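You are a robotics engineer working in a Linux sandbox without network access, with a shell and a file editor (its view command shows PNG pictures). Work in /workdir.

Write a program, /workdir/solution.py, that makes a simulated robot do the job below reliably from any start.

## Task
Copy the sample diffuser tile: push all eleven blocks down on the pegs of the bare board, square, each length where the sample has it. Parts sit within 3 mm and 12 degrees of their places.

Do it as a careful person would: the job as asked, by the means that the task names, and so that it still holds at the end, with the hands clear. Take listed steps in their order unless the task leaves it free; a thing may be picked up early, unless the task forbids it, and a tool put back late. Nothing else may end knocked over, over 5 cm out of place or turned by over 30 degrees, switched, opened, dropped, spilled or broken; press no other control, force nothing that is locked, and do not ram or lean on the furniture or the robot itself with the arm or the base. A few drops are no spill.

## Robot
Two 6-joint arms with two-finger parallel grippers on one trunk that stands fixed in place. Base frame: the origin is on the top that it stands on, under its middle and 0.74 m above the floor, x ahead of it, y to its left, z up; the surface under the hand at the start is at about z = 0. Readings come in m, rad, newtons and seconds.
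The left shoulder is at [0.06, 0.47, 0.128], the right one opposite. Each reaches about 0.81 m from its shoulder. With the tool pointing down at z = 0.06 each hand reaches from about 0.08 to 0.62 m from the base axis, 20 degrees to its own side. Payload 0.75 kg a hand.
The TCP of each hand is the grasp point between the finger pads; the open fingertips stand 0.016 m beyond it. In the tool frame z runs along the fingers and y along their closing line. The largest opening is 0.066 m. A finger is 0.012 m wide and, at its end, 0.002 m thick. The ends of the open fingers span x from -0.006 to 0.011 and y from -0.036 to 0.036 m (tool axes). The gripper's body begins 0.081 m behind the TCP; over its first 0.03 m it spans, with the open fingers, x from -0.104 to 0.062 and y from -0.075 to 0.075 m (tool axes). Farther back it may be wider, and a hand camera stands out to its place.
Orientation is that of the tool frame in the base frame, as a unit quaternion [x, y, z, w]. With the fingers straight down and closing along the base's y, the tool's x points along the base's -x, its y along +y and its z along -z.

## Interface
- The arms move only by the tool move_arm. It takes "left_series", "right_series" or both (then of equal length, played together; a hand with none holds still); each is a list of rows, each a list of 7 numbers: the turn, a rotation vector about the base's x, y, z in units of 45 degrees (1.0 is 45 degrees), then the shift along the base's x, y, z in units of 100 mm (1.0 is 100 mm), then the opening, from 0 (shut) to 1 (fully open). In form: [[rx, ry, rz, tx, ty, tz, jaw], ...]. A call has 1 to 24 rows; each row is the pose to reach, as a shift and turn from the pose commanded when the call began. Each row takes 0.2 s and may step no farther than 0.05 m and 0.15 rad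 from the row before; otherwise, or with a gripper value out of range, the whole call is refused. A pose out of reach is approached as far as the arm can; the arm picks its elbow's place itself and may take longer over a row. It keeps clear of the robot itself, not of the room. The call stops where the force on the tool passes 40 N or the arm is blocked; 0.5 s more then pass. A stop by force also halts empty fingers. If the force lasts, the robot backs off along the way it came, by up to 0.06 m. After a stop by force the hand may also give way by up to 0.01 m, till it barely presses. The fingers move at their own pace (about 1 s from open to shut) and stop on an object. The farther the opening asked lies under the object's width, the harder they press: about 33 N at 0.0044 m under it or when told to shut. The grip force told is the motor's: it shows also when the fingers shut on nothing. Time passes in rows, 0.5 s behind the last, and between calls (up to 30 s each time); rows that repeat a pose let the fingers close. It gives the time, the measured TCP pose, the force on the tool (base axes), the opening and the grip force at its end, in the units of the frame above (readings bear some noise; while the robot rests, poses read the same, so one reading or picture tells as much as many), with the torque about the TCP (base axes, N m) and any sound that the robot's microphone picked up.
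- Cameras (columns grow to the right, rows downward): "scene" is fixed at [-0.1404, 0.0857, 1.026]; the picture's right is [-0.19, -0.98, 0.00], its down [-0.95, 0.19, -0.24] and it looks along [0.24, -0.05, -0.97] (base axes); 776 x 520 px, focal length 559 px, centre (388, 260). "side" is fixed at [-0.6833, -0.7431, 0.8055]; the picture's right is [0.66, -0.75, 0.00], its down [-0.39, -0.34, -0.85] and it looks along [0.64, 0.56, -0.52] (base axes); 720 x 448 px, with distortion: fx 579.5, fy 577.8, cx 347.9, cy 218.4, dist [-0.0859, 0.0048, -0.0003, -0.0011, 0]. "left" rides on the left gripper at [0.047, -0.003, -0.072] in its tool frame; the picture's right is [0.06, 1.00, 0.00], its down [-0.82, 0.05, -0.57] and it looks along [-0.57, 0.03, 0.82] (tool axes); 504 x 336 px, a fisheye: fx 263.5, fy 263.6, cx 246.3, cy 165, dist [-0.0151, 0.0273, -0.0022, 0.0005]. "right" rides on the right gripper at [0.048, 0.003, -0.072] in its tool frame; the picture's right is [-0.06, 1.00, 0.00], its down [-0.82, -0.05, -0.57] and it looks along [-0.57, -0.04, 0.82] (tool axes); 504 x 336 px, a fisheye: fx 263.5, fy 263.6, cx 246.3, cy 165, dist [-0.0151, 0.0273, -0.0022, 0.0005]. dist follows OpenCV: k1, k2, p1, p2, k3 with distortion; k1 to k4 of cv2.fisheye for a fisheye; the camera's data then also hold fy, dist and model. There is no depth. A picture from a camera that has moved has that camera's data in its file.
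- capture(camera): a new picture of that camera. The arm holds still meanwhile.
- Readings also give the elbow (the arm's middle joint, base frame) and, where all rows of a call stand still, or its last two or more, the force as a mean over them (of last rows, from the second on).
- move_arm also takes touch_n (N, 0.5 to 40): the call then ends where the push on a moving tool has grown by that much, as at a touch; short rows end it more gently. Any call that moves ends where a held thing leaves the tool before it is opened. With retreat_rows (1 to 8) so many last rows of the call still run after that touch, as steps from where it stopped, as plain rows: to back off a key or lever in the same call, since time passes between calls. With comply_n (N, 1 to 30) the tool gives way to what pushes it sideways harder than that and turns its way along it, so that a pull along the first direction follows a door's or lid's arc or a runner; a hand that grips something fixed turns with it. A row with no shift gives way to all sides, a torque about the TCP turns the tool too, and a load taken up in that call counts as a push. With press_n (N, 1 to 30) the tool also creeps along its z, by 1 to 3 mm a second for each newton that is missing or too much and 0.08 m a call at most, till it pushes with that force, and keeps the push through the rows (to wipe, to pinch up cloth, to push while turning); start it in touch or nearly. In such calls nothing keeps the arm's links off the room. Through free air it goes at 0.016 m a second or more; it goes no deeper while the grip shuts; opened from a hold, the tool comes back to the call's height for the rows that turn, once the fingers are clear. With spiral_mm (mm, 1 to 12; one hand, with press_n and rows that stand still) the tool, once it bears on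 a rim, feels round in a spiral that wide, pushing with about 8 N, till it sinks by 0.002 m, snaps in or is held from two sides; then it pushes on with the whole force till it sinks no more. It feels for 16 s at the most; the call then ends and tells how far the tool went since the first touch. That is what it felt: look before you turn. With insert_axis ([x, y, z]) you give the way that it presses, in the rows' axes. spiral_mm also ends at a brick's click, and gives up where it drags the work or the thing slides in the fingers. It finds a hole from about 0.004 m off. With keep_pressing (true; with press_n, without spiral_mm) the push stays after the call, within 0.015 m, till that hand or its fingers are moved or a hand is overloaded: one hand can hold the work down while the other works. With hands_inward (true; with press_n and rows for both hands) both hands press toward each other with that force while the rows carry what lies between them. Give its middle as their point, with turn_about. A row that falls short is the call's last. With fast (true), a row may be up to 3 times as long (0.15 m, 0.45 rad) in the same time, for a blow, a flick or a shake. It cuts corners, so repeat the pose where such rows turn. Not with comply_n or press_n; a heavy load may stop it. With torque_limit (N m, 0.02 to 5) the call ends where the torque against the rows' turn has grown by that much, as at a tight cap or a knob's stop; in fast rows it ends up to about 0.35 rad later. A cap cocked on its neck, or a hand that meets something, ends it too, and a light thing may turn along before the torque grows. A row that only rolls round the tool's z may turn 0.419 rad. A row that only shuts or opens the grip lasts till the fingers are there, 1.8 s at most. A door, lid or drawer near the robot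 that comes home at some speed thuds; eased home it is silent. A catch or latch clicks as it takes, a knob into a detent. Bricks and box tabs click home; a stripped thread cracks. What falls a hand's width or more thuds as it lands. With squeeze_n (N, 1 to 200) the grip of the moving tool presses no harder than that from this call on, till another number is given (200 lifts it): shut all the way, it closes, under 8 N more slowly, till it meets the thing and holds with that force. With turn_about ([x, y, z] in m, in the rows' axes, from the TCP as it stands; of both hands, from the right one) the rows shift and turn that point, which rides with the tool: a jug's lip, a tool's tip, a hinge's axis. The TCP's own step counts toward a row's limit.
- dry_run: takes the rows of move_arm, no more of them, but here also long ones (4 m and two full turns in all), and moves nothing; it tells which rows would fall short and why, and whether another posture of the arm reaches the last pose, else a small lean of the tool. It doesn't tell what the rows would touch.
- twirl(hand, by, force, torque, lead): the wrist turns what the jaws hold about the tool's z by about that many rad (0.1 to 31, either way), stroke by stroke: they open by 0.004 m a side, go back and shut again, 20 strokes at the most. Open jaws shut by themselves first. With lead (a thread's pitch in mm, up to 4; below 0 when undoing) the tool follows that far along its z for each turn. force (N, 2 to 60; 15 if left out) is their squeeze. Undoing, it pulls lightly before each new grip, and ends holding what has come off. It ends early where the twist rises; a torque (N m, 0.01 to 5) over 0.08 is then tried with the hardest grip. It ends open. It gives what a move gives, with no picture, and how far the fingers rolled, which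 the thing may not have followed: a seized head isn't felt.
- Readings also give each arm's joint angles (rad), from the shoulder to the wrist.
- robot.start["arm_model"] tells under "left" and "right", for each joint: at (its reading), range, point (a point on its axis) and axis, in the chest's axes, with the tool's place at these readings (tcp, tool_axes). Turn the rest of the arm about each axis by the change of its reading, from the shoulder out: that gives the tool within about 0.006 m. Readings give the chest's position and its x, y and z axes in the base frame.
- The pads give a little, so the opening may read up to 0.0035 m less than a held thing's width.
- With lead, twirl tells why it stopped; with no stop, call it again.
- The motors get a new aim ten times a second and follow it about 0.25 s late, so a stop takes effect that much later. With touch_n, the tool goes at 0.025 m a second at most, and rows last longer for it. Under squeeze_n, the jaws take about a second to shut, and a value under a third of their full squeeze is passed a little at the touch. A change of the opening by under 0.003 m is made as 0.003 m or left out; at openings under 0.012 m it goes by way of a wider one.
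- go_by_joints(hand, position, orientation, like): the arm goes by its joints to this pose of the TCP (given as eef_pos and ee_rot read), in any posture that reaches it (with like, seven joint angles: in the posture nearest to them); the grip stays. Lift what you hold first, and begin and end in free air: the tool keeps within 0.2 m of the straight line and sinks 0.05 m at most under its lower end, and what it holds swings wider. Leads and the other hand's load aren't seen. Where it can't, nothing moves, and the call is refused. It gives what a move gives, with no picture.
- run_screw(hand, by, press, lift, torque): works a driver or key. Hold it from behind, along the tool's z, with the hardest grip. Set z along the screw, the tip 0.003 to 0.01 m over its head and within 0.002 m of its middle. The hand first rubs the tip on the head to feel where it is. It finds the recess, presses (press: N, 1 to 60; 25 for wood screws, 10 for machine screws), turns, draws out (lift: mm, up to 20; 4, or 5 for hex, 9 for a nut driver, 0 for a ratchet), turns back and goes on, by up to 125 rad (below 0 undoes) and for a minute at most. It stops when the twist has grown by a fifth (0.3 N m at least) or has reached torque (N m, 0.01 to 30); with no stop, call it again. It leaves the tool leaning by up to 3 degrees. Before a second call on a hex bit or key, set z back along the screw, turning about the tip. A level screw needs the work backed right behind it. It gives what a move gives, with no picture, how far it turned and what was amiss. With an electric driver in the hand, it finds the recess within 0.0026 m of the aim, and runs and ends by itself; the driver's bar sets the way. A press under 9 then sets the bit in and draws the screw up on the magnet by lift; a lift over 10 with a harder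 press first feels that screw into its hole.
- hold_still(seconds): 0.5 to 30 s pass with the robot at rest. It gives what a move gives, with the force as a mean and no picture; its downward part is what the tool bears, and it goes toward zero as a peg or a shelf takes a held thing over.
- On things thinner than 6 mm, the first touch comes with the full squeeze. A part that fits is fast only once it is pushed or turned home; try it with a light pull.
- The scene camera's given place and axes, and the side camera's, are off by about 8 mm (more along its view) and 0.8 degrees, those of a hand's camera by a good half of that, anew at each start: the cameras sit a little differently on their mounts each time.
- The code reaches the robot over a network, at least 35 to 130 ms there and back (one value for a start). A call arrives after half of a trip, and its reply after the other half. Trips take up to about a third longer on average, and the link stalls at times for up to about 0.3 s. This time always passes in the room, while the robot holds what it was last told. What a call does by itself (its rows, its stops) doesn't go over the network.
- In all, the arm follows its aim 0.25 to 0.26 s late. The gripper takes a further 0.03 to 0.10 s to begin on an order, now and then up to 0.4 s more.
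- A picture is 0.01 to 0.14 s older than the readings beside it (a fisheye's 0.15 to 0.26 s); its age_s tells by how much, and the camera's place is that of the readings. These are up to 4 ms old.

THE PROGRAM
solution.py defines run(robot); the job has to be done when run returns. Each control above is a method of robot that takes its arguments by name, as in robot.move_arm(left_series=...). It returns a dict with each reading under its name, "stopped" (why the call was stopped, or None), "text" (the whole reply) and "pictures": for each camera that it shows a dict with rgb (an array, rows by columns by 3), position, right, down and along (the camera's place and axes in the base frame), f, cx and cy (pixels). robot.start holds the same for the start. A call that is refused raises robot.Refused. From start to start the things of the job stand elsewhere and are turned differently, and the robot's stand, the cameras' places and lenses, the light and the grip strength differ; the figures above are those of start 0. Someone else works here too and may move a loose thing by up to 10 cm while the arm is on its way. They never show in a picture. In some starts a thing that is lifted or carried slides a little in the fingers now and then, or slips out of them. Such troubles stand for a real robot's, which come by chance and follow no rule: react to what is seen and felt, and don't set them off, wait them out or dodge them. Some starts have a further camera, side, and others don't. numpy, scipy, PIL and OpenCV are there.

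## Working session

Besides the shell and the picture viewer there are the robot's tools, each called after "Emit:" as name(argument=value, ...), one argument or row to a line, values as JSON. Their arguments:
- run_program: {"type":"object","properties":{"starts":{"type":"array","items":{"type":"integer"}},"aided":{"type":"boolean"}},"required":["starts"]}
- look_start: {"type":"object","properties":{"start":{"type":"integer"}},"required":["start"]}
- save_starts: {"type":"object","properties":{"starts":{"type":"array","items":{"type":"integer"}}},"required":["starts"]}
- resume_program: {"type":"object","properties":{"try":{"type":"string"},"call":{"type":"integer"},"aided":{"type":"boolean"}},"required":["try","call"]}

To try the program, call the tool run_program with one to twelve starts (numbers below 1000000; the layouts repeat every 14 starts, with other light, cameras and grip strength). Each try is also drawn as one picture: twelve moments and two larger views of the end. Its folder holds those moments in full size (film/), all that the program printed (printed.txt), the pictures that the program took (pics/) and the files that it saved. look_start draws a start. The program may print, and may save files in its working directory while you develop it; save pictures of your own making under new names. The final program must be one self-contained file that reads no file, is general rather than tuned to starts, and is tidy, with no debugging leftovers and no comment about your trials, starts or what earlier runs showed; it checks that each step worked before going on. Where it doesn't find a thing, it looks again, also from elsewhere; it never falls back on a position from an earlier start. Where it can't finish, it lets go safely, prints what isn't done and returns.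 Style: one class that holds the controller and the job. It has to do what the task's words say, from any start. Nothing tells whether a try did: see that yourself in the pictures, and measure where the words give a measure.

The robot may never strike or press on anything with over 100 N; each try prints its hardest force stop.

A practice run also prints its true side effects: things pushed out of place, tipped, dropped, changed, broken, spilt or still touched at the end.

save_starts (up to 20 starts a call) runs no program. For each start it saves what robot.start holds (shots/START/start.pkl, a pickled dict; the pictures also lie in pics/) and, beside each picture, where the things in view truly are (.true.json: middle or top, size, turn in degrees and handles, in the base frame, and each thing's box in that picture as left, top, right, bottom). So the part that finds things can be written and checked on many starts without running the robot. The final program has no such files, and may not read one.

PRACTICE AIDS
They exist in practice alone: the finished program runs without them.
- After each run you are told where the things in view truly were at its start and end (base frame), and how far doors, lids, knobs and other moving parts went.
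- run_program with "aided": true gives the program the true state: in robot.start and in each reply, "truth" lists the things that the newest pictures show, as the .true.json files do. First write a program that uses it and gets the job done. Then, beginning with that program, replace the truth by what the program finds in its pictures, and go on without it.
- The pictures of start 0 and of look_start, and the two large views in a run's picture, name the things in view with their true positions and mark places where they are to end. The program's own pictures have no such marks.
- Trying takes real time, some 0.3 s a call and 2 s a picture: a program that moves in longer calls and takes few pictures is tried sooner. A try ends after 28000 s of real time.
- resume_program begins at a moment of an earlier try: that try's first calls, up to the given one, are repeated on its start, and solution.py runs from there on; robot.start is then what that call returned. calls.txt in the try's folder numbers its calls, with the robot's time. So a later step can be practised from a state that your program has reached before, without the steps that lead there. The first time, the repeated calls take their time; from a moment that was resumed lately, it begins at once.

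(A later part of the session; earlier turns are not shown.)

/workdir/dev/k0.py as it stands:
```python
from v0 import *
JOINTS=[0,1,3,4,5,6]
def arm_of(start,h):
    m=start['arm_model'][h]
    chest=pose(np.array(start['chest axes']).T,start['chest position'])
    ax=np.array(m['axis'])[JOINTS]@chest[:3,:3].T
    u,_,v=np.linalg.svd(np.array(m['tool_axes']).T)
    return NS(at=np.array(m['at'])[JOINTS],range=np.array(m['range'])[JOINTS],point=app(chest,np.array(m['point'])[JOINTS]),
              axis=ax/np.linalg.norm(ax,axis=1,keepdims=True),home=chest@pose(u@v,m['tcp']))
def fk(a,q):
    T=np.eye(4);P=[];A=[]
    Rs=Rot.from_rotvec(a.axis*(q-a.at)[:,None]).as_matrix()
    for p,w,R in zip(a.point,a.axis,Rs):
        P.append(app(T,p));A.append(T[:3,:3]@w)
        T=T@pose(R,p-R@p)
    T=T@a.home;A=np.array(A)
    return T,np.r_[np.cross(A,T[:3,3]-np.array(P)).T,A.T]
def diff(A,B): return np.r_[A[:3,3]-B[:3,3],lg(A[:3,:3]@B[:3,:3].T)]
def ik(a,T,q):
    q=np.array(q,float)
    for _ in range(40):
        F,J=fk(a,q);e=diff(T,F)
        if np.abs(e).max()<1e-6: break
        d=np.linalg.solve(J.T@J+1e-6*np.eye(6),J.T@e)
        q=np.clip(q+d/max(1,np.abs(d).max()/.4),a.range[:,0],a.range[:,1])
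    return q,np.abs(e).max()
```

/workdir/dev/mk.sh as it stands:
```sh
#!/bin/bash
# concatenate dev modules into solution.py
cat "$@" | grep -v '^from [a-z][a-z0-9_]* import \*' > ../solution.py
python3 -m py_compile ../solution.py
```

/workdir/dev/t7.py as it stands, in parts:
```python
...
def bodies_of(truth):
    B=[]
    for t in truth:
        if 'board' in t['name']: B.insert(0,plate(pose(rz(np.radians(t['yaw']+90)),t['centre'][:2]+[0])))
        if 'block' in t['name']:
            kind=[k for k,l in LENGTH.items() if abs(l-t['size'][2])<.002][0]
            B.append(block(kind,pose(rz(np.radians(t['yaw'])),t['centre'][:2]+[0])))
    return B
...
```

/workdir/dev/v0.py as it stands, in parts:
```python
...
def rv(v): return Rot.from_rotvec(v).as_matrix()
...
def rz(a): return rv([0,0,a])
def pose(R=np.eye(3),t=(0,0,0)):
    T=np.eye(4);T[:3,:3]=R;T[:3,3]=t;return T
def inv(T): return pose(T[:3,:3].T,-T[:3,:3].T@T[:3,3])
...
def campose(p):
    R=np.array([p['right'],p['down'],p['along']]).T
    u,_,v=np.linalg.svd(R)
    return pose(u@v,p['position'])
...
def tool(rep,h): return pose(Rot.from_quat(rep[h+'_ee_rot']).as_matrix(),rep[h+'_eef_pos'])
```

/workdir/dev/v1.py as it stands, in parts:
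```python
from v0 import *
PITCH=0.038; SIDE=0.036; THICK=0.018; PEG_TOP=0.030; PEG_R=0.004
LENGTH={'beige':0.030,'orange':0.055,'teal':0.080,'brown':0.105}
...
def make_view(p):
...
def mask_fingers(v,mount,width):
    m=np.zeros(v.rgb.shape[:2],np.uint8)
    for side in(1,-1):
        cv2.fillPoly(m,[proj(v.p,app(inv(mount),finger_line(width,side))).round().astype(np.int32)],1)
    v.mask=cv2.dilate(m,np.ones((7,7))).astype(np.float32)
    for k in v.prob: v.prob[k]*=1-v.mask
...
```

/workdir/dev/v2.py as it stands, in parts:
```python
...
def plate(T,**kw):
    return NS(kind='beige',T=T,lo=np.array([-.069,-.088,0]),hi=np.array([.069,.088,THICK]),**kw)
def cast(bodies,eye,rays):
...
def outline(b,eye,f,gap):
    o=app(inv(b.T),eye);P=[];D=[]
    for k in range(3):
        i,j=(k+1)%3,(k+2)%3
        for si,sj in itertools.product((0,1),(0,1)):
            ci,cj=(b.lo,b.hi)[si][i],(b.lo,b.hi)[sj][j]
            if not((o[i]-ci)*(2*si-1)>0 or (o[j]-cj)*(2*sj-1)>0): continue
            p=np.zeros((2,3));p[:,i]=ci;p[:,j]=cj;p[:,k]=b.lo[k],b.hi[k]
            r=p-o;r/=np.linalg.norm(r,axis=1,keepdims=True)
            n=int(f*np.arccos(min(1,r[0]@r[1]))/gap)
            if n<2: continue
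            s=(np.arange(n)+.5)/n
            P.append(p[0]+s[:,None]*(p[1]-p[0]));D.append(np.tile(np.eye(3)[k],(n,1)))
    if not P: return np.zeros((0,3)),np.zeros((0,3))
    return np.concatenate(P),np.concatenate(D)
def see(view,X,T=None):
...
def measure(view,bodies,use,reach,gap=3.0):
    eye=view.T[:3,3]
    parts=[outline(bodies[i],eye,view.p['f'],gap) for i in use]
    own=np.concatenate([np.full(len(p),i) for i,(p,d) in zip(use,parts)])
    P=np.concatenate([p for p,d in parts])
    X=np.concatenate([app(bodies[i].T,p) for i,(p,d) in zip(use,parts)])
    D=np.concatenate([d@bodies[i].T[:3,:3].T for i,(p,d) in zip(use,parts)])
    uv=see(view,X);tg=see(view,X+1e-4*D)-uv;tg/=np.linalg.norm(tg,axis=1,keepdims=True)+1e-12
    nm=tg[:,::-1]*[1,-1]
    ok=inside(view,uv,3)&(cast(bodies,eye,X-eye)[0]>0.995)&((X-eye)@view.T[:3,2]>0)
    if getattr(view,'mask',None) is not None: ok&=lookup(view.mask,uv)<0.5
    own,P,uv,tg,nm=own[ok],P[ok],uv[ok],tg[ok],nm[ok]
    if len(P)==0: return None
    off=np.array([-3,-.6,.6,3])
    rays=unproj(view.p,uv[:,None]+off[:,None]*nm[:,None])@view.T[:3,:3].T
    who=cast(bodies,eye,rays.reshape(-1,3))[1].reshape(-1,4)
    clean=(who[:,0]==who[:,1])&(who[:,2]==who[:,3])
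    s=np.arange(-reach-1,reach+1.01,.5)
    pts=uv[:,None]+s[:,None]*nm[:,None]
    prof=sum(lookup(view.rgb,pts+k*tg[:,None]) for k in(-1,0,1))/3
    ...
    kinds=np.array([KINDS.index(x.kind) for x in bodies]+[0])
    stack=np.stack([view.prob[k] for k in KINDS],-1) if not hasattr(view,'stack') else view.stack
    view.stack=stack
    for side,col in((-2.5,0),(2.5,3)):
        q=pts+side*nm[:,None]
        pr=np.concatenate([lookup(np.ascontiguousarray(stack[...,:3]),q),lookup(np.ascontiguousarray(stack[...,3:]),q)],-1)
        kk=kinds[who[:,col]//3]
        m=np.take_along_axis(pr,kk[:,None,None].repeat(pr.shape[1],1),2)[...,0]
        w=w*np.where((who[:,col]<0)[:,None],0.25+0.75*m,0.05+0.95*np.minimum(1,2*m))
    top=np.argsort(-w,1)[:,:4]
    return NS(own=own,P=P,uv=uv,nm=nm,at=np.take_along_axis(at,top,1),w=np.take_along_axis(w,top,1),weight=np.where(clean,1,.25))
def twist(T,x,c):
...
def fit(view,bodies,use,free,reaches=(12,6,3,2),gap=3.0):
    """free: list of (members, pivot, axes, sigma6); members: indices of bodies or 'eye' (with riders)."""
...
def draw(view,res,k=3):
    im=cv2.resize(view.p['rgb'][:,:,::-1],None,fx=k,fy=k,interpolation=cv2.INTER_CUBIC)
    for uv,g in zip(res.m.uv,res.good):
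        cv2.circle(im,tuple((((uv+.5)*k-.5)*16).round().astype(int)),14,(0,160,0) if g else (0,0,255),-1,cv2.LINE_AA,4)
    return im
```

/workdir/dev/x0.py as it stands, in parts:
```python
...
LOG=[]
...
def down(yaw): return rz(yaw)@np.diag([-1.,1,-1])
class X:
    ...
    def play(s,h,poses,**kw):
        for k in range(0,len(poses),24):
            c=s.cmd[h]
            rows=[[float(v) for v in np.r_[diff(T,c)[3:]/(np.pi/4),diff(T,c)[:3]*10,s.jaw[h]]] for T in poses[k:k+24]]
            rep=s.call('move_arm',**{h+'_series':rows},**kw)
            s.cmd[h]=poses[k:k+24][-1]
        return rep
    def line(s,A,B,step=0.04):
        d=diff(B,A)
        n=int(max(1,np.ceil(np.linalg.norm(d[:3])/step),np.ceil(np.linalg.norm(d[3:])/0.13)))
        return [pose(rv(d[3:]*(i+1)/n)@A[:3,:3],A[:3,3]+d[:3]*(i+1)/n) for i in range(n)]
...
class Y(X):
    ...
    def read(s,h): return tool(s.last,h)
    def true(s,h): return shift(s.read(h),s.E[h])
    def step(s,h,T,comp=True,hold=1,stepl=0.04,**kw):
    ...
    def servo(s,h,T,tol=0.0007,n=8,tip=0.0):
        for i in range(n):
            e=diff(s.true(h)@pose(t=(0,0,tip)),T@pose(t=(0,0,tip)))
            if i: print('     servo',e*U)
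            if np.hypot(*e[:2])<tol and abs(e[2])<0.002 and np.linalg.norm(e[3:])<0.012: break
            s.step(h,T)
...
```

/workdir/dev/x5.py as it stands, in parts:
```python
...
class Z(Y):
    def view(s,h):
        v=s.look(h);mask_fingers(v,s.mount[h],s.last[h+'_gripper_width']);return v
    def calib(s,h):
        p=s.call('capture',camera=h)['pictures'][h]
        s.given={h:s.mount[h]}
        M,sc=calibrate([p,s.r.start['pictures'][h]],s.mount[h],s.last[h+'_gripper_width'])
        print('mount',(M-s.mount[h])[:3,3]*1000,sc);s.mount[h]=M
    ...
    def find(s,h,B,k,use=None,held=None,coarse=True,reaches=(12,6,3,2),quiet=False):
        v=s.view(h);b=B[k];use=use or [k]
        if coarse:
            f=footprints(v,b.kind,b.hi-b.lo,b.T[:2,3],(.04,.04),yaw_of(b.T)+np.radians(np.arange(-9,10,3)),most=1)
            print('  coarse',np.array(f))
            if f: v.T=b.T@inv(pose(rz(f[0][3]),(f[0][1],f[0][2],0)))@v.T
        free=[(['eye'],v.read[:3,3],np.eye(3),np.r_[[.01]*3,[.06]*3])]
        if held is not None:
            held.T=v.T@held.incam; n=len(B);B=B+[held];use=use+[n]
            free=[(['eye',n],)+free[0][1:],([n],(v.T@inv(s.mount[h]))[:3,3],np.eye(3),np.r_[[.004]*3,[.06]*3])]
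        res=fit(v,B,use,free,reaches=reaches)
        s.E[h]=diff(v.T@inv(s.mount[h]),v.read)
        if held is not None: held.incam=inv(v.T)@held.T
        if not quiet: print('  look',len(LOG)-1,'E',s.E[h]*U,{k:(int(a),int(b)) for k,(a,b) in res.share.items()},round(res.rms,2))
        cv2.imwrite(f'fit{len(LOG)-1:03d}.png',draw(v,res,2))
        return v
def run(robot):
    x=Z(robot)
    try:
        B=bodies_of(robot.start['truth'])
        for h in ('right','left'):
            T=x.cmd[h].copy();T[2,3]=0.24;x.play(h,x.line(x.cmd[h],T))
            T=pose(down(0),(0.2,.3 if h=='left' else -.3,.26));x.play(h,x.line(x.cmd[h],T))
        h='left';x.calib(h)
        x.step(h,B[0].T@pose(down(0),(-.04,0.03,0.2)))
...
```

View /workdir/tmp/a.png

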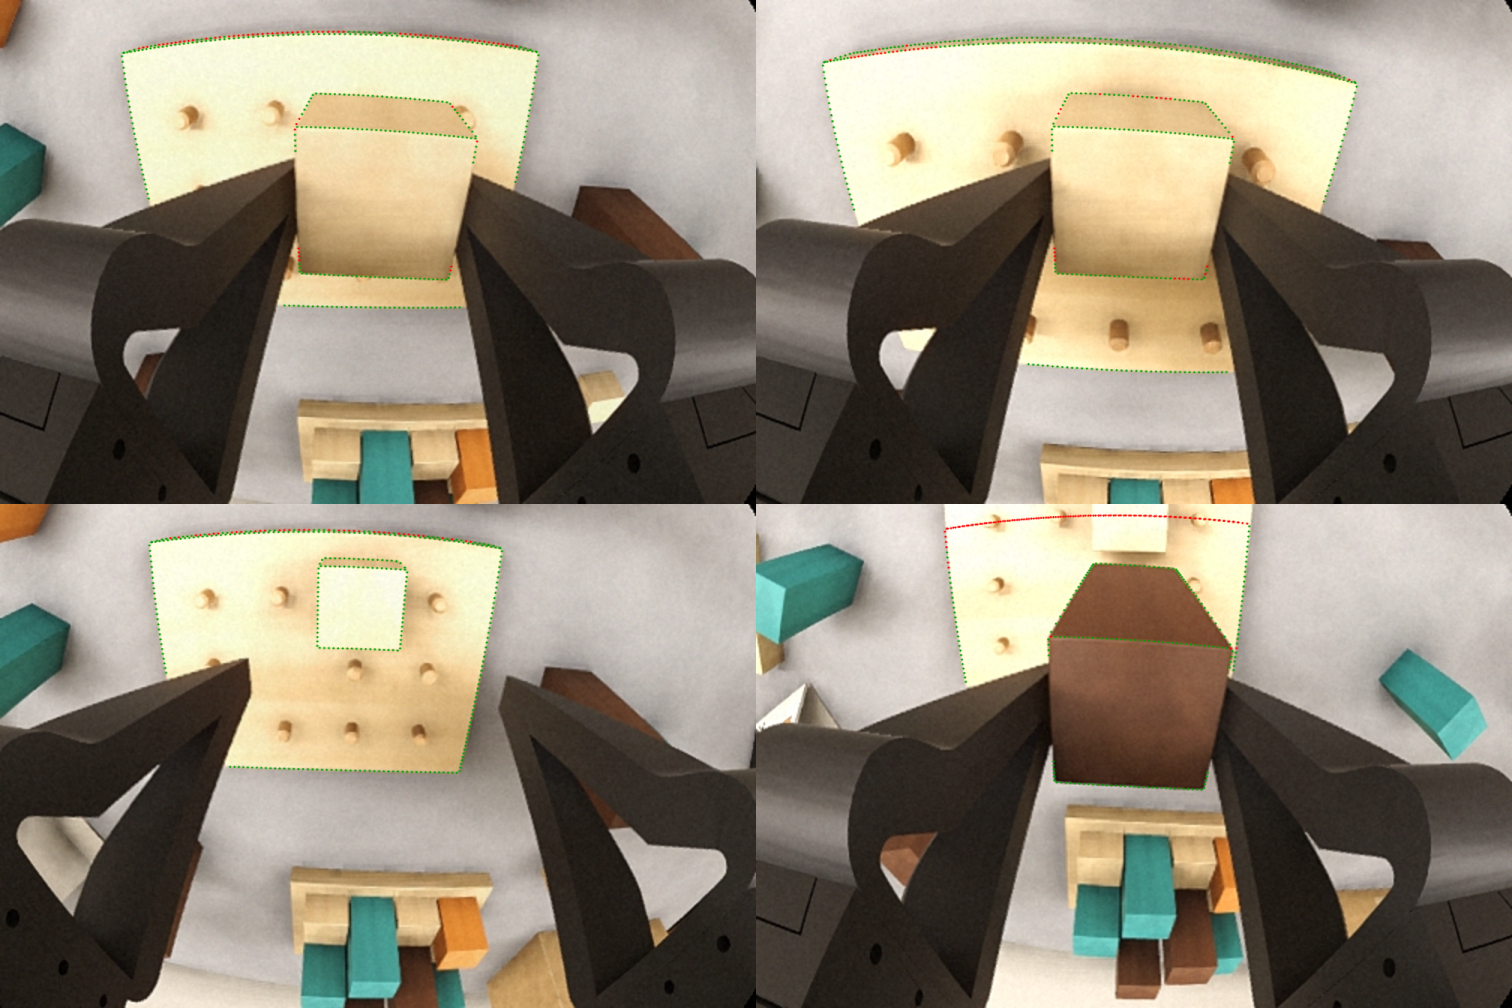

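```bash
cd /workdir/dev; cat > t13.py <<'EOF'
from k0 import *
import pickle,sys
np.set_printoptions(precision=1,suppress=True,linewidth=220,formatter={'float':lambda v:f'{v:5.1f}'})
L=pickle.load(open(sys.argv[1]+'/log.pkl','rb'));h=sys.argv[2];a0,a1=int(sys.argv[3]),int(sys.argv[4])
st=L[0][2];a=arm_of(st,h);cmd=tool(st,h);qc=np.array(st[h+'_joint angles'])[JOINTS];qm=qc.copy()
for i,(n,kw,rep) in enumerate(L):
    if n=='move_arm' and h+'_series' in kw:
        r=np.array(kw[h+'_series'][-1]);cmd=pose(rv(r[:3]*np.pi/4)@cmd[:3,:3],cmd[:3,3]+r[3:6]/10)
        q,_=ik(a,cmd,qc);m,_=ik(a,tool(rep,h),np.array(rep[h+'_joint angles'])[JOINTS])
        if a0<=i<=a1: print(f'{i:3d} n{len(kw[h+"_series"]):2d} dcmd',np.clip((q-qc)*1e3,-99,99),'dmeas',np.clip((m-qm)*1e3,-99,99),'cmd-meas',(q-m)*1e3,'F',np.array(rep[h+'_contact_force']))
        qc,qm=q,m
EOF
python3 t13.py ../runs/010_start1 left 5 90
```

```text
  6 n10 dcmd [ 99.0  99.0 -99.0   6.4 -52.4  99.0] dmeas [ 99.0  99.0 -99.0  -8.4 -59.0  99.0] cmd-meas [ -1.0   8.5 -22.8  14.4   4.9   2.0] F [ -0.5   1.3  -1.5]
  8 n 7 dcmd [ 99.0 -99.0  99.0 -34.3 -99.0  99.0] dmeas [ 99.0 -99.0  99.0 -37.5 -99.0  99.0] cmd-meas [-11.5  -8.6  18.3  17.7 -14.7 -11.4] F [ -0.1  -2.0   0.2]
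  9 n 4 dcmd [-13.0  99.0  99.0   5.2 -99.0 -10.5] dmeas [ -0.4  81.0  99.0   2.1 -99.0   1.9] cmd-meas [-24.1  21.0   5.5  20.8 -18.1 -23.8] F [ -0.2   0.1   0.9]
 11 n 3 dcmd [-11.3  95.5  75.1 -10.5 -99.0 -22.1] dmeas [-13.8  85.4  82.2 -12.1 -99.0  -8.9] cmd-meas [-21.5  31.1  -1.6  22.4 -20.3 -36.9] F [ -0.4   0.2   1.5]
 12 n 2 dcmd [  6.9   5.5 -18.3   4.3  -1.5 -10.6] dmeas [ -0.9   8.2  -1.2   7.0  -6.6 -20.8] cmd-meas [-13.7  28.4 -18.8  19.7 -15.2 -26.8] F [  0.6   2.5   0.3]
 13 n 2 dcmd [  2.5 -15.4 -11.6  -2.5   4.3   9.9] dmeas [ -0.2   0.7 -12.6  -4.8   0.5   2.2] cmd-meas [-11.0  12.4 -17.7  21.9 -11.5 -19.1] F [  0.5   1.2  -0.8]
 15 n 3 dcmd [ -8.3  98.2  57.2  10.6 -99.0 -13.5] dmeas [ -1.5  85.5  37.4   5.6 -99.0  -4.6] cmd-meas [-17.8  25.1   2.1  26.9 -20.1 -28.0] F [ -1.3  -0.4   0.0]
 17 n 3 dcmd [  0.0   0.0   0.0   0.0   0.0   0.0] dmeas [ -3.0   0.3   1.7   5.0  -2.8  -2.0] cmd-meas [-14.8  24.9   0.4  21.9 -17.3 -26.0] F [  0.3  -0.2   6.5]
 18 n 6 dcmd [ 12.7 -99.0 -99.0   1.4  99.0 -13.6] dmeas [ -1.3 -99.0 -99.0   5.5  99.0 -29.1] cmd-meas [ -0.7  -3.1  -7.5  17.9 -10.1 -10.5] F [ -0.7  -0.5  -2.2]
 20 n 7 dcmd [-99.0  99.0 -99.0   3.5  99.0 -99.0] dmeas [-99.0  99.0 -99.0   4.6  99.0 -99.0] cmd-meas [-13.0  11.6 -32.3  16.8  14.3 -11.1] F [ -0.5   4.7  -2.2]
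 21 n 4 dcmd [ -5.6   6.9  99.0  -3.8 -99.0  14.8] dmeas [ -6.1  10.0  99.0   1.7 -99.0   3.1] cmd-meas [-12.6   8.5  -2.2  11.3  -2.2   0.6] F [ -0.2  -1.0   1.3]
 23 n 2 dcmd [ 11.7   6.5  65.2  -8.7 -82.2  37.9] dmeas [ -0.4   4.4  69.5 -12.2 -83.3  39.2] cmd-meas [ -0.5  10.6  -6.5  14.9  -1.0  -0.6] F [  1.6  -0.4   0.5]
 24 n 2 dcmd [  6.1   0.0 -16.7   2.1   0.0  -0.3] dmeas [  5.5   4.5  -5.1   2.2  -3.2   7.0] cmd-meas [  0.1   6.1 -18.2  14.7   2.2  -7.8] F [  1.1   0.8  -0.4]
 25 n 2 dcmd [ -0.3 -14.8  17.9  -0.9   3.1  -7.7] dmeas [  0.3   0.2   7.1   0.1   0.7   0.4] cmd-meas [ -0.5  -8.8  -7.3  13.8   4.5 -16.0] F [ -0.2  -3.8   0.6]
 27 n 2 dcmd [ -0.0  41.6   5.6   2.3 -15.8  -3.8] dmeas [  0.1  22.8   3.2  -0.2 -12.2  -5.1] cmd-meas [ -0.6   9.9  -5.0  16.2   0.9 -14.7] F [  1.0  -0.4   1.0]
 28 n 2 dcmd [ -0.2   3.7 -16.6   2.0   3.9   7.9] dmeas [  1.0   6.8  -2.3   2.1   1.5   0.5] cmd-meas [ -1.8   6.7 -19.3  16.1   3.4  -7.2] F [ -0.5   2.0   0.1]
 29 n 2 dcmd [ -3.8 -15.7  -0.0   0.0  -1.3   0.8] dmeas [  0.3  -0.7   0.2  -0.0  -1.4   0.3] cmd-meas [ -5.9  -8.2 -19.5  16.1   3.5  -6.7] F [ -0.3   2.2  -0.9]
 31 n 2 dcmd [  0.0   4.1   6.8  -0.1 -10.8   0.2] dmeas [ -0.1   2.2  -3.8  -0.1  -6.4   0.0] cmd-meas [ -5.8  -6.3  -8.9  16.2  -0.9  -6.5] F [ -1.1  -0.3  -0.4]
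 33 n 2 dcmd [  0.0   4.2   6.5  -0.1 -10.8   0.2] dmeas [ -0.6  -1.7   6.5   1.8 -16.8  -0.8] cmd-meas [ -5.2  -0.4  -8.8  14.3   5.1  -5.5] F [  0.2  -2.1  -0.1]
 35 n 2 dcmd [  0.0   4.4   6.3  -0.1 -10.7   0.2] dmeas [  0.6   0.4   4.9  -2.1  -7.2   1.4] cmd-meas [ -5.8   3.5  -7.4  16.4   1.7  -6.7] F [  1.5  -1.3   2.3]
 37 n 2 dcmd [  0.0   4.5   6.1  -0.1 -10.6   0.2] dmeas [ -0.1   0.2   0.2  -0.0  -2.5  -0.0] cmd-meas [ -5.7   7.8  -1.5  16.3  -6.5  -6.4] F [  0.3   0.5   7.6]
 39 n 2 dcmd [  0.0   4.6   5.9  -0.1 -10.5   0.2] dmeas [ -0.8  -4.4   8.0   1.9  -9.6  -1.2] cmd-meas [ -4.9  16.8  -3.6  14.3  -7.4  -5.0] F [  0.4   0.9  11.0]
 41 n 2 dcmd [  0.0   4.8   5.7  -0.1 -10.4   0.2] dmeas [  0.1  -3.8   7.3  -2.2 -11.5   1.0] cmd-meas [ -5.0  25.4  -5.2  16.5  -6.4  -5.8] F [  0.4   2.4  14.7]
 43 n 2 dcmd [  0.0   4.9   5.5  -0.1 -10.4   0.2] dmeas [ -0.8  13.9  12.2   1.9 -20.2  -0.5] cmd-meas [ -4.2  16.4 -11.9  14.6   3.4  -5.1] F [  0.2  -0.4   6.3]
 45 n 2 dcmd [  0.0   5.0   5.3  -0.1 -10.3   0.2] dmeas [  0.2   0.7  -0.1  -0.0  -0.5   0.2] cmd-meas [ -4.4  20.7  -6.5  14.5  -6.3  -5.1] F [ -0.3   0.6  12.5]
 47 n 4 dcmd [  0.0   0.0   0.0   0.0   0.0   0.0] dmeas [  0.1   7.6   6.6  -4.4 -12.1   0.1] cmd-meas [ -4.6  13.1 -13.1  18.9   5.8  -5.2] F [  0.0   0.2   0.6]
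 48 n 7 dcmd [ -0.0 -62.6 -99.0   1.0  99.0  -3.9] dmeas [  0.4 -32.2 -95.6   0.0  99.0   0.7] cmd-meas [ -5.0 -17.2 -23.6  19.8   6.5  -9.8] F [  1.2  -0.2  -1.1]
 49 n 3 dcmd [ -0.1 -22.6 -99.0   0.2  99.0 -11.4] dmeas [ -0.4 -25.4 -99.0   4.6  99.0  -7.0] cmd-meas [ -4.7 -14.5 -22.2  15.5   5.0 -14.2] F [ -0.9   0.5  -1.4]
 52 n 3 dcmd [  0.0  35.5 -99.0  -0.0  99.0  -5.4] dmeas [  1.3   4.8 -99.0  -2.9  99.0 -13.5] cmd-meas [ -6.0  16.3 -37.7  18.3  13.5  -6.2] F [ -1.1   5.1  -1.8]
 53 n 5 dcmd [-99.0 -99.0  99.0 -10.8 -99.0 -67.3] dmeas [-96.9 -99.0  99.0  -5.9 -99.0 -55.8] cmd-meas [-17.6 -13.9  11.1  13.4  -8.3 -17.7] F [  0.5  -3.0   1.8]
 54 n 2 dcmd [ -9.3  16.3  99.0  -5.2 -96.9  10.5] dmeas [ -8.7  -3.0  99.0  -7.0 -96.4   0.8] cmd-meas [-18.2   5.5  12.3  15.2  -8.8  -7.9] F [ -0.1  -1.2   1.6]
 56 n 3 dcmd [-13.1  36.0  99.0   5.7 -99.0 -29.7] dmeas [-17.3  24.1  99.0   5.9 -99.0 -19.1] cmd-meas [-14.0  17.3  -4.3  15.0  -0.5 -18.6] F [ -0.8  -0.9   1.1]
 57 n 2 dcmd [  6.9   8.7 -18.1  -1.7   7.8   0.8] dmeas [ -0.3   9.6  -1.4  -3.4   3.5  -1.2] cmd-meas [ -6.7  16.4 -21.1  16.7   3.8 -16.6] F [ -0.4   3.1  -0.2]
 58 n 2 dcmd [  4.0  -7.4 -12.1   3.1   4.2   5.8] dmeas [ -0.6   2.1 -20.7   2.9  12.7  -0.2] cmd-meas [ -2.0   6.9 -12.5  16.9  -4.7 -10.5] F [ -0.5   0.9  -1.6]
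 60 n 3 dcmd [  4.8  47.7  88.9   0.5 -99.0 -13.3] dmeas [  4.6  39.5  78.2   0.1 -99.0  -8.3] cmd-meas [ -1.9  15.1  -1.8  17.3  -4.2 -15.6] F [  0.4   0.1   1.1]
 62 n 3 dcmd [  0.0   0.0   0.0   0.0   0.0   0.0] dmeas [  1.2   0.2   4.5   0.1  -6.6   1.4] cmd-meas [ -3.1  14.9  -6.2  17.2   2.4 -17.0] F [  0.0  -0.8   4.0]
 63 n 5 dcmd [ -7.6 -99.0 -99.0   4.1  99.0 -17.1] dmeas [  0.7 -75.6 -99.0   6.6  99.0 -19.3] cmd-meas [-11.4 -12.4  -7.1  14.7  -6.1 -14.7] F [ -0.1   0.3  -2.2]
 65 n 5 dcmd [ 47.6  99.0 -99.0  -3.3  99.0  13.6] dmeas [ 35.6  99.0 -99.0  -3.5  99.0   2.1] cmd-meas [  0.6   6.5 -24.9  14.9   9.8  -3.2] F [ -1.5   5.5  -2.6]
 66 n 2 dcmd [  1.7 -19.9  99.0   3.3 -73.4   1.7] dmeas [  3.3  -2.0  82.2   1.0 -66.1  -1.6] cmd-meas [ -1.0 -11.4  -4.7  17.2   2.5   0.1] F [ -0.1  -4.6   0.0]
 68 n 2 dcmd [-61.1  -8.9  85.5  -8.6 -92.2 -19.4] dmeas [-53.8  -0.8  79.4  -5.4 -90.7  -9.4] cmd-meas [ -8.4 -19.5   1.4  14.0   0.9  -9.9] F [  0.3  -4.9   0.7]
 69 n 2 dcmd [ -1.3  -7.6   4.3  -1.1  -3.4   0.4] dmeas [ -0.2  -2.2  -0.0   0.0   2.2  -0.4] cmd-meas [ -9.4 -25.0   5.7  12.9  -4.8  -9.2] F [  1.3  -5.8   0.7]
 70 n 2 dcmd [ -0.8  -5.5   4.4  -1.1  -5.7   0.4] dmeas [  0.1  -8.1  11.4  -3.3  -9.8   0.6] cmd-meas [-10.3 -22.3  -1.3  15.1  -0.7  -9.4] F [  0.7  -3.3  -0.6]
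 72 n 2 dcmd [ -4.6  19.0  47.5  10.2 -48.7 -12.5] dmeas [ -2.6  -1.6  54.1  10.0 -53.6  -9.2] cmd-meas [-12.3  -1.7  -8.0  15.2   4.1 -12.7] F [  0.0  -2.1   0.1]
 73 n 2 dcmd [ -1.8   8.8 -18.1  -2.2   9.6  -1.6] dmeas [ -2.0  -1.3   0.1  -0.5   5.0  -2.1] cmd-meas [-12.1   8.4 -26.2  13.5   8.7 -12.2] F [ -1.4   3.6  -1.4]
 74 n 2 dcmd [  0.1  10.2 -16.6  -0.0   4.7   1.5] dmeas [ -1.7  10.9 -21.6   0.3   8.7  -2.2] cmd-meas [-10.2   7.7 -21.2  13.2   4.7  -8.4] F [ -0.8   4.5  -1.2]
 75 n 2 dcmd [  6.5 -12.6  18.4  -0.3  -4.4   6.3] dmeas [  0.0   0.0   0.3  -0.0  -0.3   0.0] cmd-meas [ -3.7  -5.0  -3.1  12.9   0.6  -2.2] F [ -0.2   0.1   0.8]
 76 n 2 dcmd [  1.5  -1.5   5.2  -0.1  -3.9   2.3] dmeas [ -1.0  -0.5   1.1   2.2  -2.4  -3.2] cmd-meas [ -1.2  -6.0   1.0  10.6  -1.0   3.2] F [  1.4  -1.4   0.1]
 77 n 2 dcmd [  2.8   0.8   4.1  -2.9  -1.4   5.5] dmeas [  1.0   0.7   3.5  -2.5  -0.4   9.3] cmd-meas [  0.5  -6.0   1.6  10.2  -2.0  -0.6] F [  0.5  -3.1   0.2]
 78 n 2 dcmd [  1.4  -2.1  -1.8   0.1  -1.1  -7.9] dmeas [  2.3  -1.1   6.3  -4.5  -1.7  -1.0] cmd-meas [ -0.4  -7.0  -6.5  14.8  -1.4  -7.5] F [  0.1   0.2  -1.0]
 79 n 2 dcmd [ -3.9   0.3 -16.4   4.5   3.2  -2.5] dmeas [  0.7   1.0  -7.2   4.5   2.7  -2.0] cmd-meas [ -5.0  -7.7 -15.6  14.8  -0.9  -8.0] F [  0.3   2.3  -2.0]
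 81 n 2 dcmd [  0.0   1.4  11.1  -0.0 -12.5   0.3] dmeas [ -0.5   0.9  -2.9   1.0  -6.0  -0.5] cmd-meas [ -4.5  -7.3  -1.6  13.8  -7.4  -7.2] F [ -0.7   0.7  -1.8]
 83 n 2 dcmd [  0.0   1.5  10.8  -0.0 -12.4   0.3] dmeas [  0.6  -1.4   7.5  -0.8 -16.2   1.2] cmd-meas [ -5.1  -4.3   1.8  14.5  -3.6  -8.0] F [  0.7  -2.0   0.2]
 85 n 2 dcmd [  0.0   1.7  10.6  -0.0 -12.3   0.3] dmeas [ -0.2   0.2   6.7   0.2  -8.9   0.1] cmd-meas [ -4.9  -2.8   5.6  14.2  -7.0  -7.7] F [  0.8  -1.8   4.3]
 87 n 2 dcmd [  0.0   1.9  10.3  -0.0 -12.2   0.3] dmeas [ -0.3  -8.2  13.4   1.0 -13.1  -2.0] cmd-meas [ -4.6   7.4   2.6  13.1  -6.1  -5.4] F [  0.7   0.9   9.1]
 89 n 2 dcmd [  0.0   2.1  10.0  -0.1 -12.1   0.3] dmeas [  0.5  -2.6   5.5  -1.3  -9.0   0.9] cmd-meas [ -5.1  12.1   7.1  14.4  -9.1  -6.0] F [  0.2  -0.4  11.8]
```

```bash
cd /workdir/dev; cat > t14.py <<'EOF'
from v3 import *
from t7 import bodies_of
import pickle
L=pickle.load(open('../runs/010_start1/log.pkl','rb'))
ims=[]
for i,(x0,y0) in ((40,(70,70)),(40,(210,190)),(50,(200,80)),(67,(130,0))):
    im=L[i][2]['pictures']['left']['rgb'][y0:y0+75,x0:x0+125,::-1]
    ims.append(cv2.resize(im,None,fx=6,fy=6,interpolation=cv2.INTER_CUBIC))
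cv2.imwrite('../tmp/a.png',np.vstack([np.hstack(ims[:2]),np.hstack(ims[2:])]))
EOF
python3 t14.py
```

```text
(no output)
```

View /workdir/tmp/a.png

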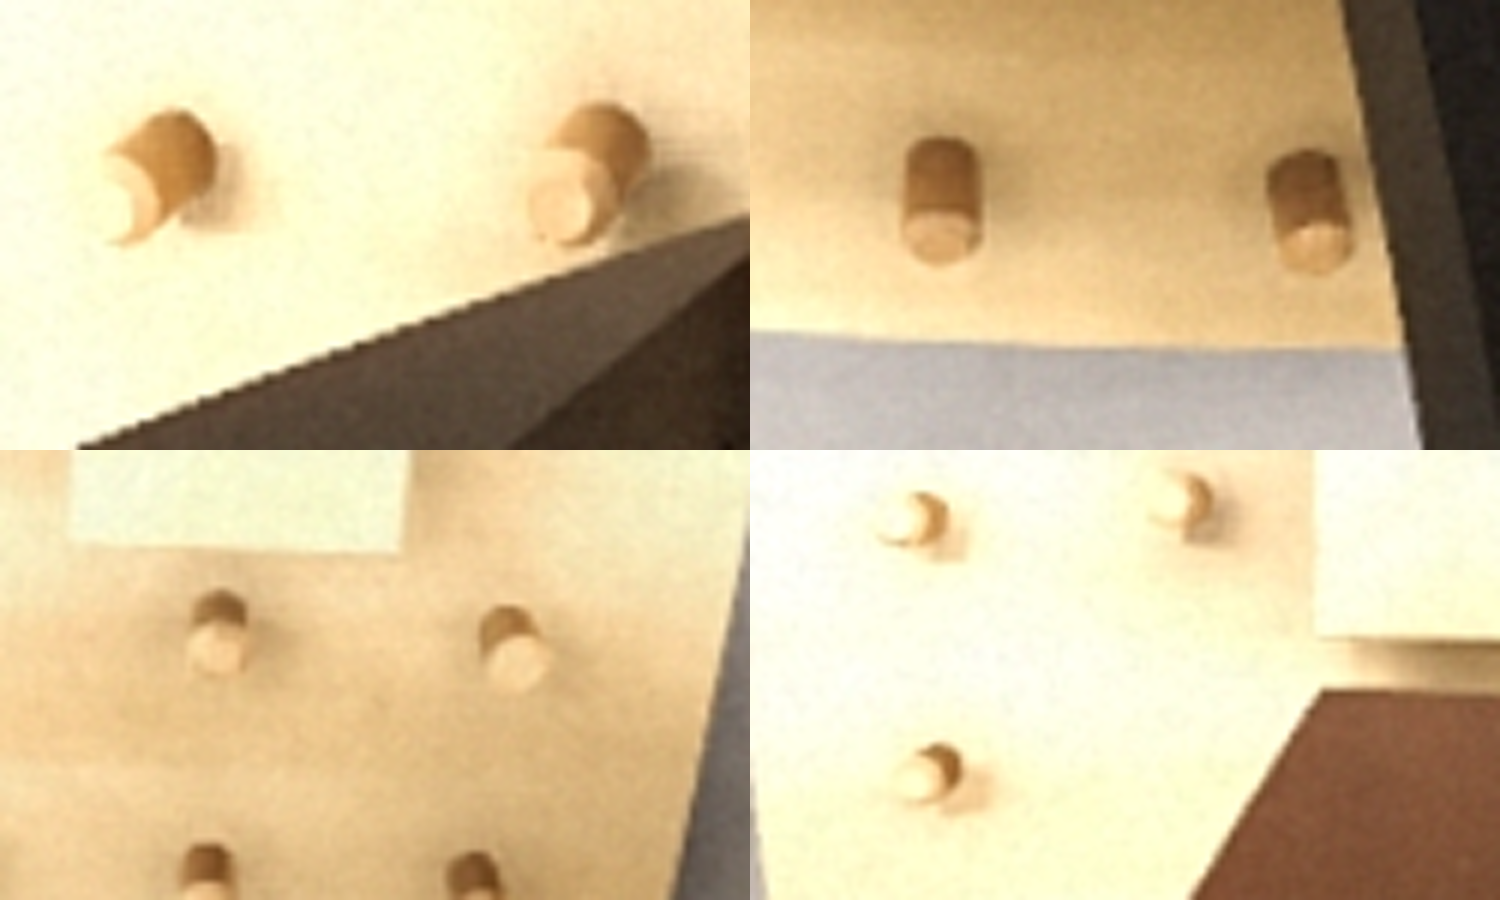

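```bash
cd /workdir/dev; python3 - <<'EOF'
s=open('v2.py').read()
s=s.replace("hi=np.array([.069,.088,THICK]),**kw)","hi=np.array([.069,.088,THICK]),pegs=[(i*PITCH,j*PITCH) for i in(-1,0,1) for j in(-1.5,-.5,.5,1.5) if (i,j)!=(0,-.5)],**kw)")
s=s.replace("""    if not P: return np.zeros((0,3)),np.zeros((0,3))
    return np.concatenate(P),np.concatenate(D)""","""    n=sum(map(len,P))
    for x,y in getattr(b,'pegs',()):
        away=np.linalg.norm(o-(x,y,THICK))
        if f*PEG_R/away<3.5: continue
        a=np.arctan2(o[1]-y,o[0]-x)+np.linspace(-1.4,1.4,int(3*f*PEG_R/away/gap)+2)
        P.append(np.c_[x+PEG_R*np.cos(a),y+PEG_R*np.sin(a),np.full(len(a),THICK)]);D.append(np.c_[-np.sin(a),np.cos(a),0*a])
    if not P: return np.zeros((0,3)),np.zeros((0,3)),np.zeros(0,bool)
    return np.concatenate(P),np.concatenate(D),np.arange(sum(map(len,P)))>=n""")
s=s.replace("(p,d) in zip(use,parts)","(p,d,_) in zip(use,parts)").replace("P=np.concatenate([p for p,d in parts])","P=np.concatenate([p for p,d,_ in parts]);peg=np.concatenate([k for p,d,k in parts])")
s=s.replace("own,P,uv,tg,nm=own[ok],P[ok],uv[ok],tg[ok],nm[ok]","own,P,uv,tg,nm,peg=own[ok],P[ok],uv[ok],tg[ok],nm[ok],peg[ok]")
s=s.replace("        w=w*np.where((who[:,col]<0)[:,None],0.25+0.75*m,0.05+0.95*np.minimum(1,2*m))\n","        w=w*np.where(peg[:,None],1,np.where((who[:,col]<0)[:,None],0.25+0.75*m,0.05+0.95*np.minimum(1,2*m)))\n    w[peg]*=(lum[peg,2:]<lum[peg,:-2])\n")
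s=s.replace("weight=np.where(clean,1,.25))","weight=np.where(clean,1,.25),peg=peg)")
open('v2.py','w').write(s)
EOF
cat > t15.py <<'EOF'
from v3 import *
from t7 import bodies_of
import pickle
np.set_printoptions(precision=2,suppress=True,linewidth=200)
U=np.array([1000,1000,1000,57.3,57.3,57.3])
from k0 import *
def shift(T,d): return pose(rv(d[3:])@T[:3,:3],T[:3,3]+d[:3])
L=pickle.load(open('../runs/010_start1/log.pkl','rb'));st=L[0][2];h='left'
given=inv(tool(st,h))@campose(st['pictures'][h]);M=given.copy();M[:3,3]+=np.array([-4.34,-1.14,-3.85])*1e-3
B=bodies_of(st['truth'])[:1];ims=[]
for i in (7,22,26,40,50,67):
    v=make_view(L[i][2]['pictures'][h]);read=v.T@inv(given);mask_fingers(v,M,.066 if i in(7,50) else .0353)
    v.T=shift(read,np.array([-6,1.3,3,-1.3,2.4,-2])/U)@M
    res=fit(v,B,[0],[(['eye'],read[:3,3],np.eye(3),np.r_[[.01]*3,[.06]*3])]);m=res.m
    print(i,diff(v.T@inv(M),read)*U,res.good[m.peg].sum(),m.peg.sum(),res.r[m.peg&res.good].mean().round(2),res.r[m.peg&res.good].std().round(2),np.sqrt(np.diag(res.cov))*U)
    ims.append(draw(v,res,3)[:500,200:1300])
cv2.imwrite('../tmp/a.png',np.vstack([ims[3],ims[5]]))
EOF
python3 t15.py
```

```text
7 [-8.03  2.34  3.48 -0.96  2.08 -2.76] 49 50 0.21 0.39 [1.07 1.24 0.61 0.35 0.35 0.13]
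22 [-6.47  1.85  3.07 -1.57  2.19 -2.14] 23 52 0.22 0.29 [0.3  0.5  0.2  0.23 0.18 0.09]
26 [-5.76  0.48  3.65 -1.77  2.19 -1.88] 36 57 0.44 0.36 [0.17 0.3  0.15 0.16 0.13 0.08]
40 [-5.29  1.86  2.65 -1.39  2.31 -1.76] 51 66 0.51 0.32 [0.09 0.2  0.11 0.13 0.1  0.05]
50 [-6.54  2.7   2.43 -1.32  2.34 -2.47] 54 62 0.31 0.3 [0.43 0.59 0.24 0.22 0.19 0.09]
67 [-5.56  3.03  3.21 -1.75  2.46 -2.8 ] 34 66 0.2 0.29 [1.36 1.66 0.41 0.54 0.5  0.14]
```

View /workdir/tmp/a.png

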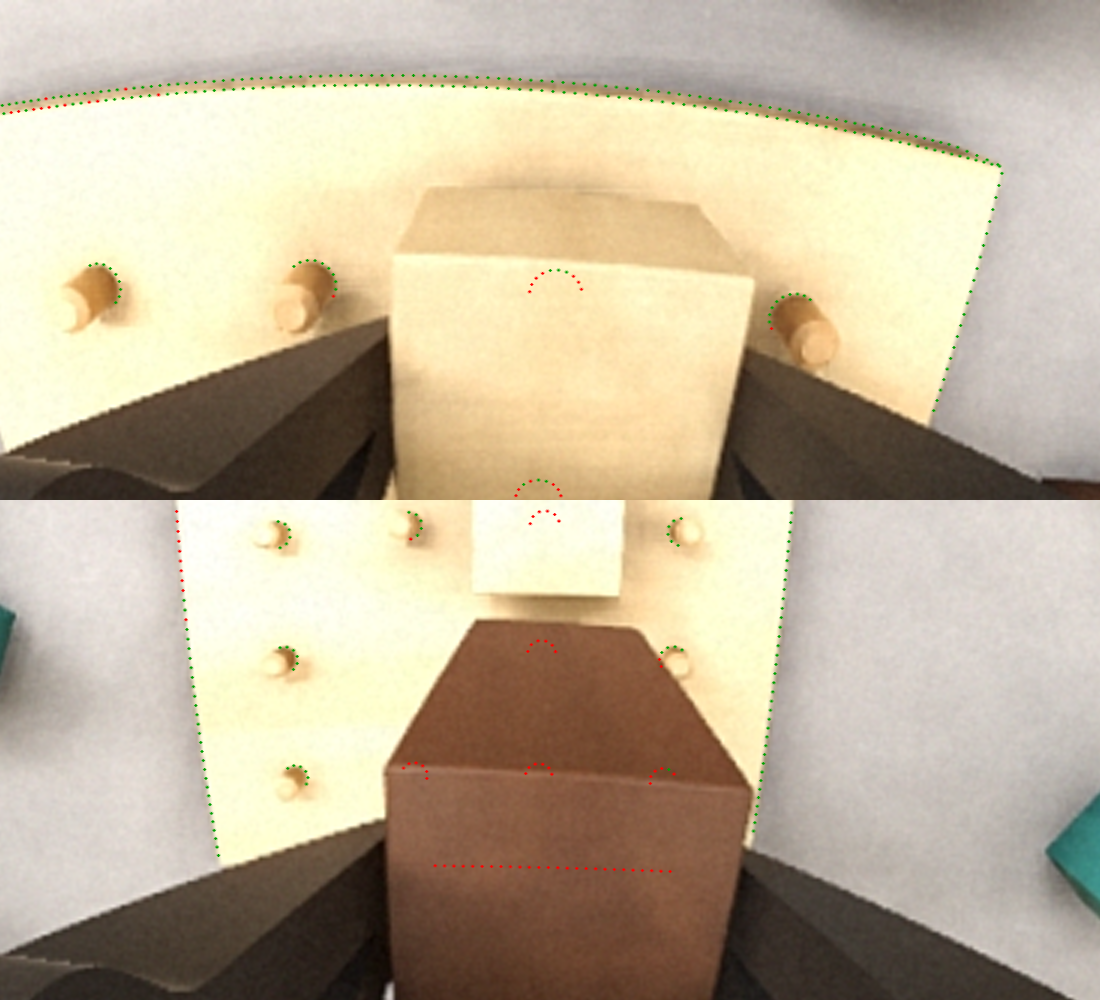

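```bash
cd /workdir/dev; sed -i 's/PEG_R=0.004/PEG_R=0.0038/' v1.py; python3 - <<'EOF'
s=open('x5.py').read()
head=s[:s.index('def run(robot)')].replace("cv2.imwrite(f'fit{len(LOG)-1:03d}.png',draw(v,res,2))","if not quiet: cv2.imwrite(f'fit{len(LOG)-1:03d}.png',draw(v,res,2))")
open('x5h.py','w').write(head)
open('x6.py','w').write('''
PLAY=np.array([4,12,10,2.5,4,5])*1e-3
def run(robot):
    x=Z(robot);rng=np.random.default_rng(1)
    try:
        B=bodies_of(robot.start['truth'])
        for h in ('right','left'):
            T=x.cmd[h].copy();T[2,3]=0.24;x.play(h,x.line(x.cmd[h],T))
            T=pose(down(0),(0.2,.3 if h=='left' else -.3,.26));x.play(h,x.line(x.cmd[h],T))
        h='left';x.calib(h)
        x.step(h,B[0].T@pose(down(0),(-.04,0.03,0.2)))
        x.find(h,B,0)
        for kind,cell,N in (('beige',(-1,.5),14),('brown',(0,.5),14)):
            k=max((i for i,b in enumerate(B) if i and b.kind==kind),key=lambda i:B[i].T[1,3]-B[i].T[0,3]*.5)
            b=B[k];L=LENGTH[kind]
            yaw=(np.arctan2(b.T[1,0],b.T[0,0])+np.pi/4)%(np.pi/2)-np.pi/4
            G=pose(down(yaw),(*b.T[:2,3],L-0.001))
            up=lambda T,z:pose(t=(0,0,z))@T
            x.step(h,up(G,0.21-L));x.step(h,up(G,0.08));x.find(h,B,k)
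            x.servo(h,up(G,0.035),0.002,3);x.find(h,B,k)
            x.servo(h,G,0.001,4);v=x.find(h,B,k,coarse=False)
            b.incam=inv(v.T)@b.T
            x.jaw[h]=0.;x.play(h,[x.cmd[h]]*3);print('grip',x.last[h+'_gripper_width'],x.last[h+'_grip_force'],x.last[h+'_contact_force'])
            B.pop(k)
            x.step(h,up(G,0.22-L))
            v=x.view(h);b.T=v.T@b.incam
            res=fit(v,[b],[0],[([0],(v.T@inv(x.mount[h]))[:3,3],np.eye(3),np.r_[[.004]*3,[.06]*3])],reaches=(20,10,5,3,2))
            b.incam=inv(v.T)@b.T;print('inhand change',res.x*U,'bottom in tool',(x.mount[h]@b.incam)[:3,3]*1000)
            rel=inv(B[0].T)@b.T
            def goal(z,d=(0,0)):
                yw=round(np.arctan2(rel[1,0],rel[0,0])/(np.pi/2))*np.pi/2
                return B[0].T@pose(rz(yw),(cell[0]*PITCH+d[0],cell[1]*PITCH+d[1],z))@inv(x.mount[h]@b.incam)
            x.step(h,goal(0.2-L));x.step(h,goal(0.06));x.find(h,B,0,held=b,coarse=False,reaches=(20,10,5,3,2))
            def report(tag=''):
                x.find(h,B,0,held=b,coarse=False,reaches=(10,5,3,2),quiet=True)
                r=inv(B[0].T@pose(t=(cell[0]*PITCH,cell[1]*PITCH,THICK)))@b.T
                print('  ',len(LOG)-1,tag,'rel',r[:3,3]*1000,'tilt',r[:2,2]*57.3,'yaw %.1f'%((np.degrees(np.arctan2(r[1,0],r[0,0]))+45)%90-45),'F',np.array(x.last[h+'_contact_force']),'inh',(x.mount[h]@b.incam)[:3,3]*1000)
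                return r
            for n in range(N+1):
                a=rng.uniform(0,6.28);d=np.array([np.cos(a),np.sin(a)])*(.001+.003*rng.random() if n<N else .0035)
                print('aim',d*1000)
                x.step(h,goal(0.052,d));x.step(h,goal(0.042,d));report()
                x.step(h,goal(0.036,d));report()
                x.step(h,goal(0.0315,d));report()
                if n==N: break
                x.play(h,[up(x.cmd[h],-0.005)]*2);report('c')
                x.play(h,[up(x.cmd[h],-0.004)]*2);r=report('c')
                if r[2,3]<0.004: break
            if r[2,3]>0.004:
                rep=x.play(h,[x.cmd[h]]*4,press_n=22,spiral_mm=5);report('spiral');x.cmd[h]=x.read(h)
            x.jaw[h]=0.75;x.play(h,[x.cmd[h]]*4)
            x.step(h,up(x.true(h),0.03))
            x.jaw[h]=1.
            x.step(h,up(x.true(h),0.05))
            B.append(b)
            x.find(h,B,0,[0,len(B)-1],coarse=False)
            x.step(h,up(x.true(h),0.06))
    finally:
        pickle.dump(LOG,open('log.pkl','wb'))
''')
EOF
./mk.sh v0.py v1.py v2.py v3.py k0.py x0.py x5h.py x6.py
```

```text
(no output)
```

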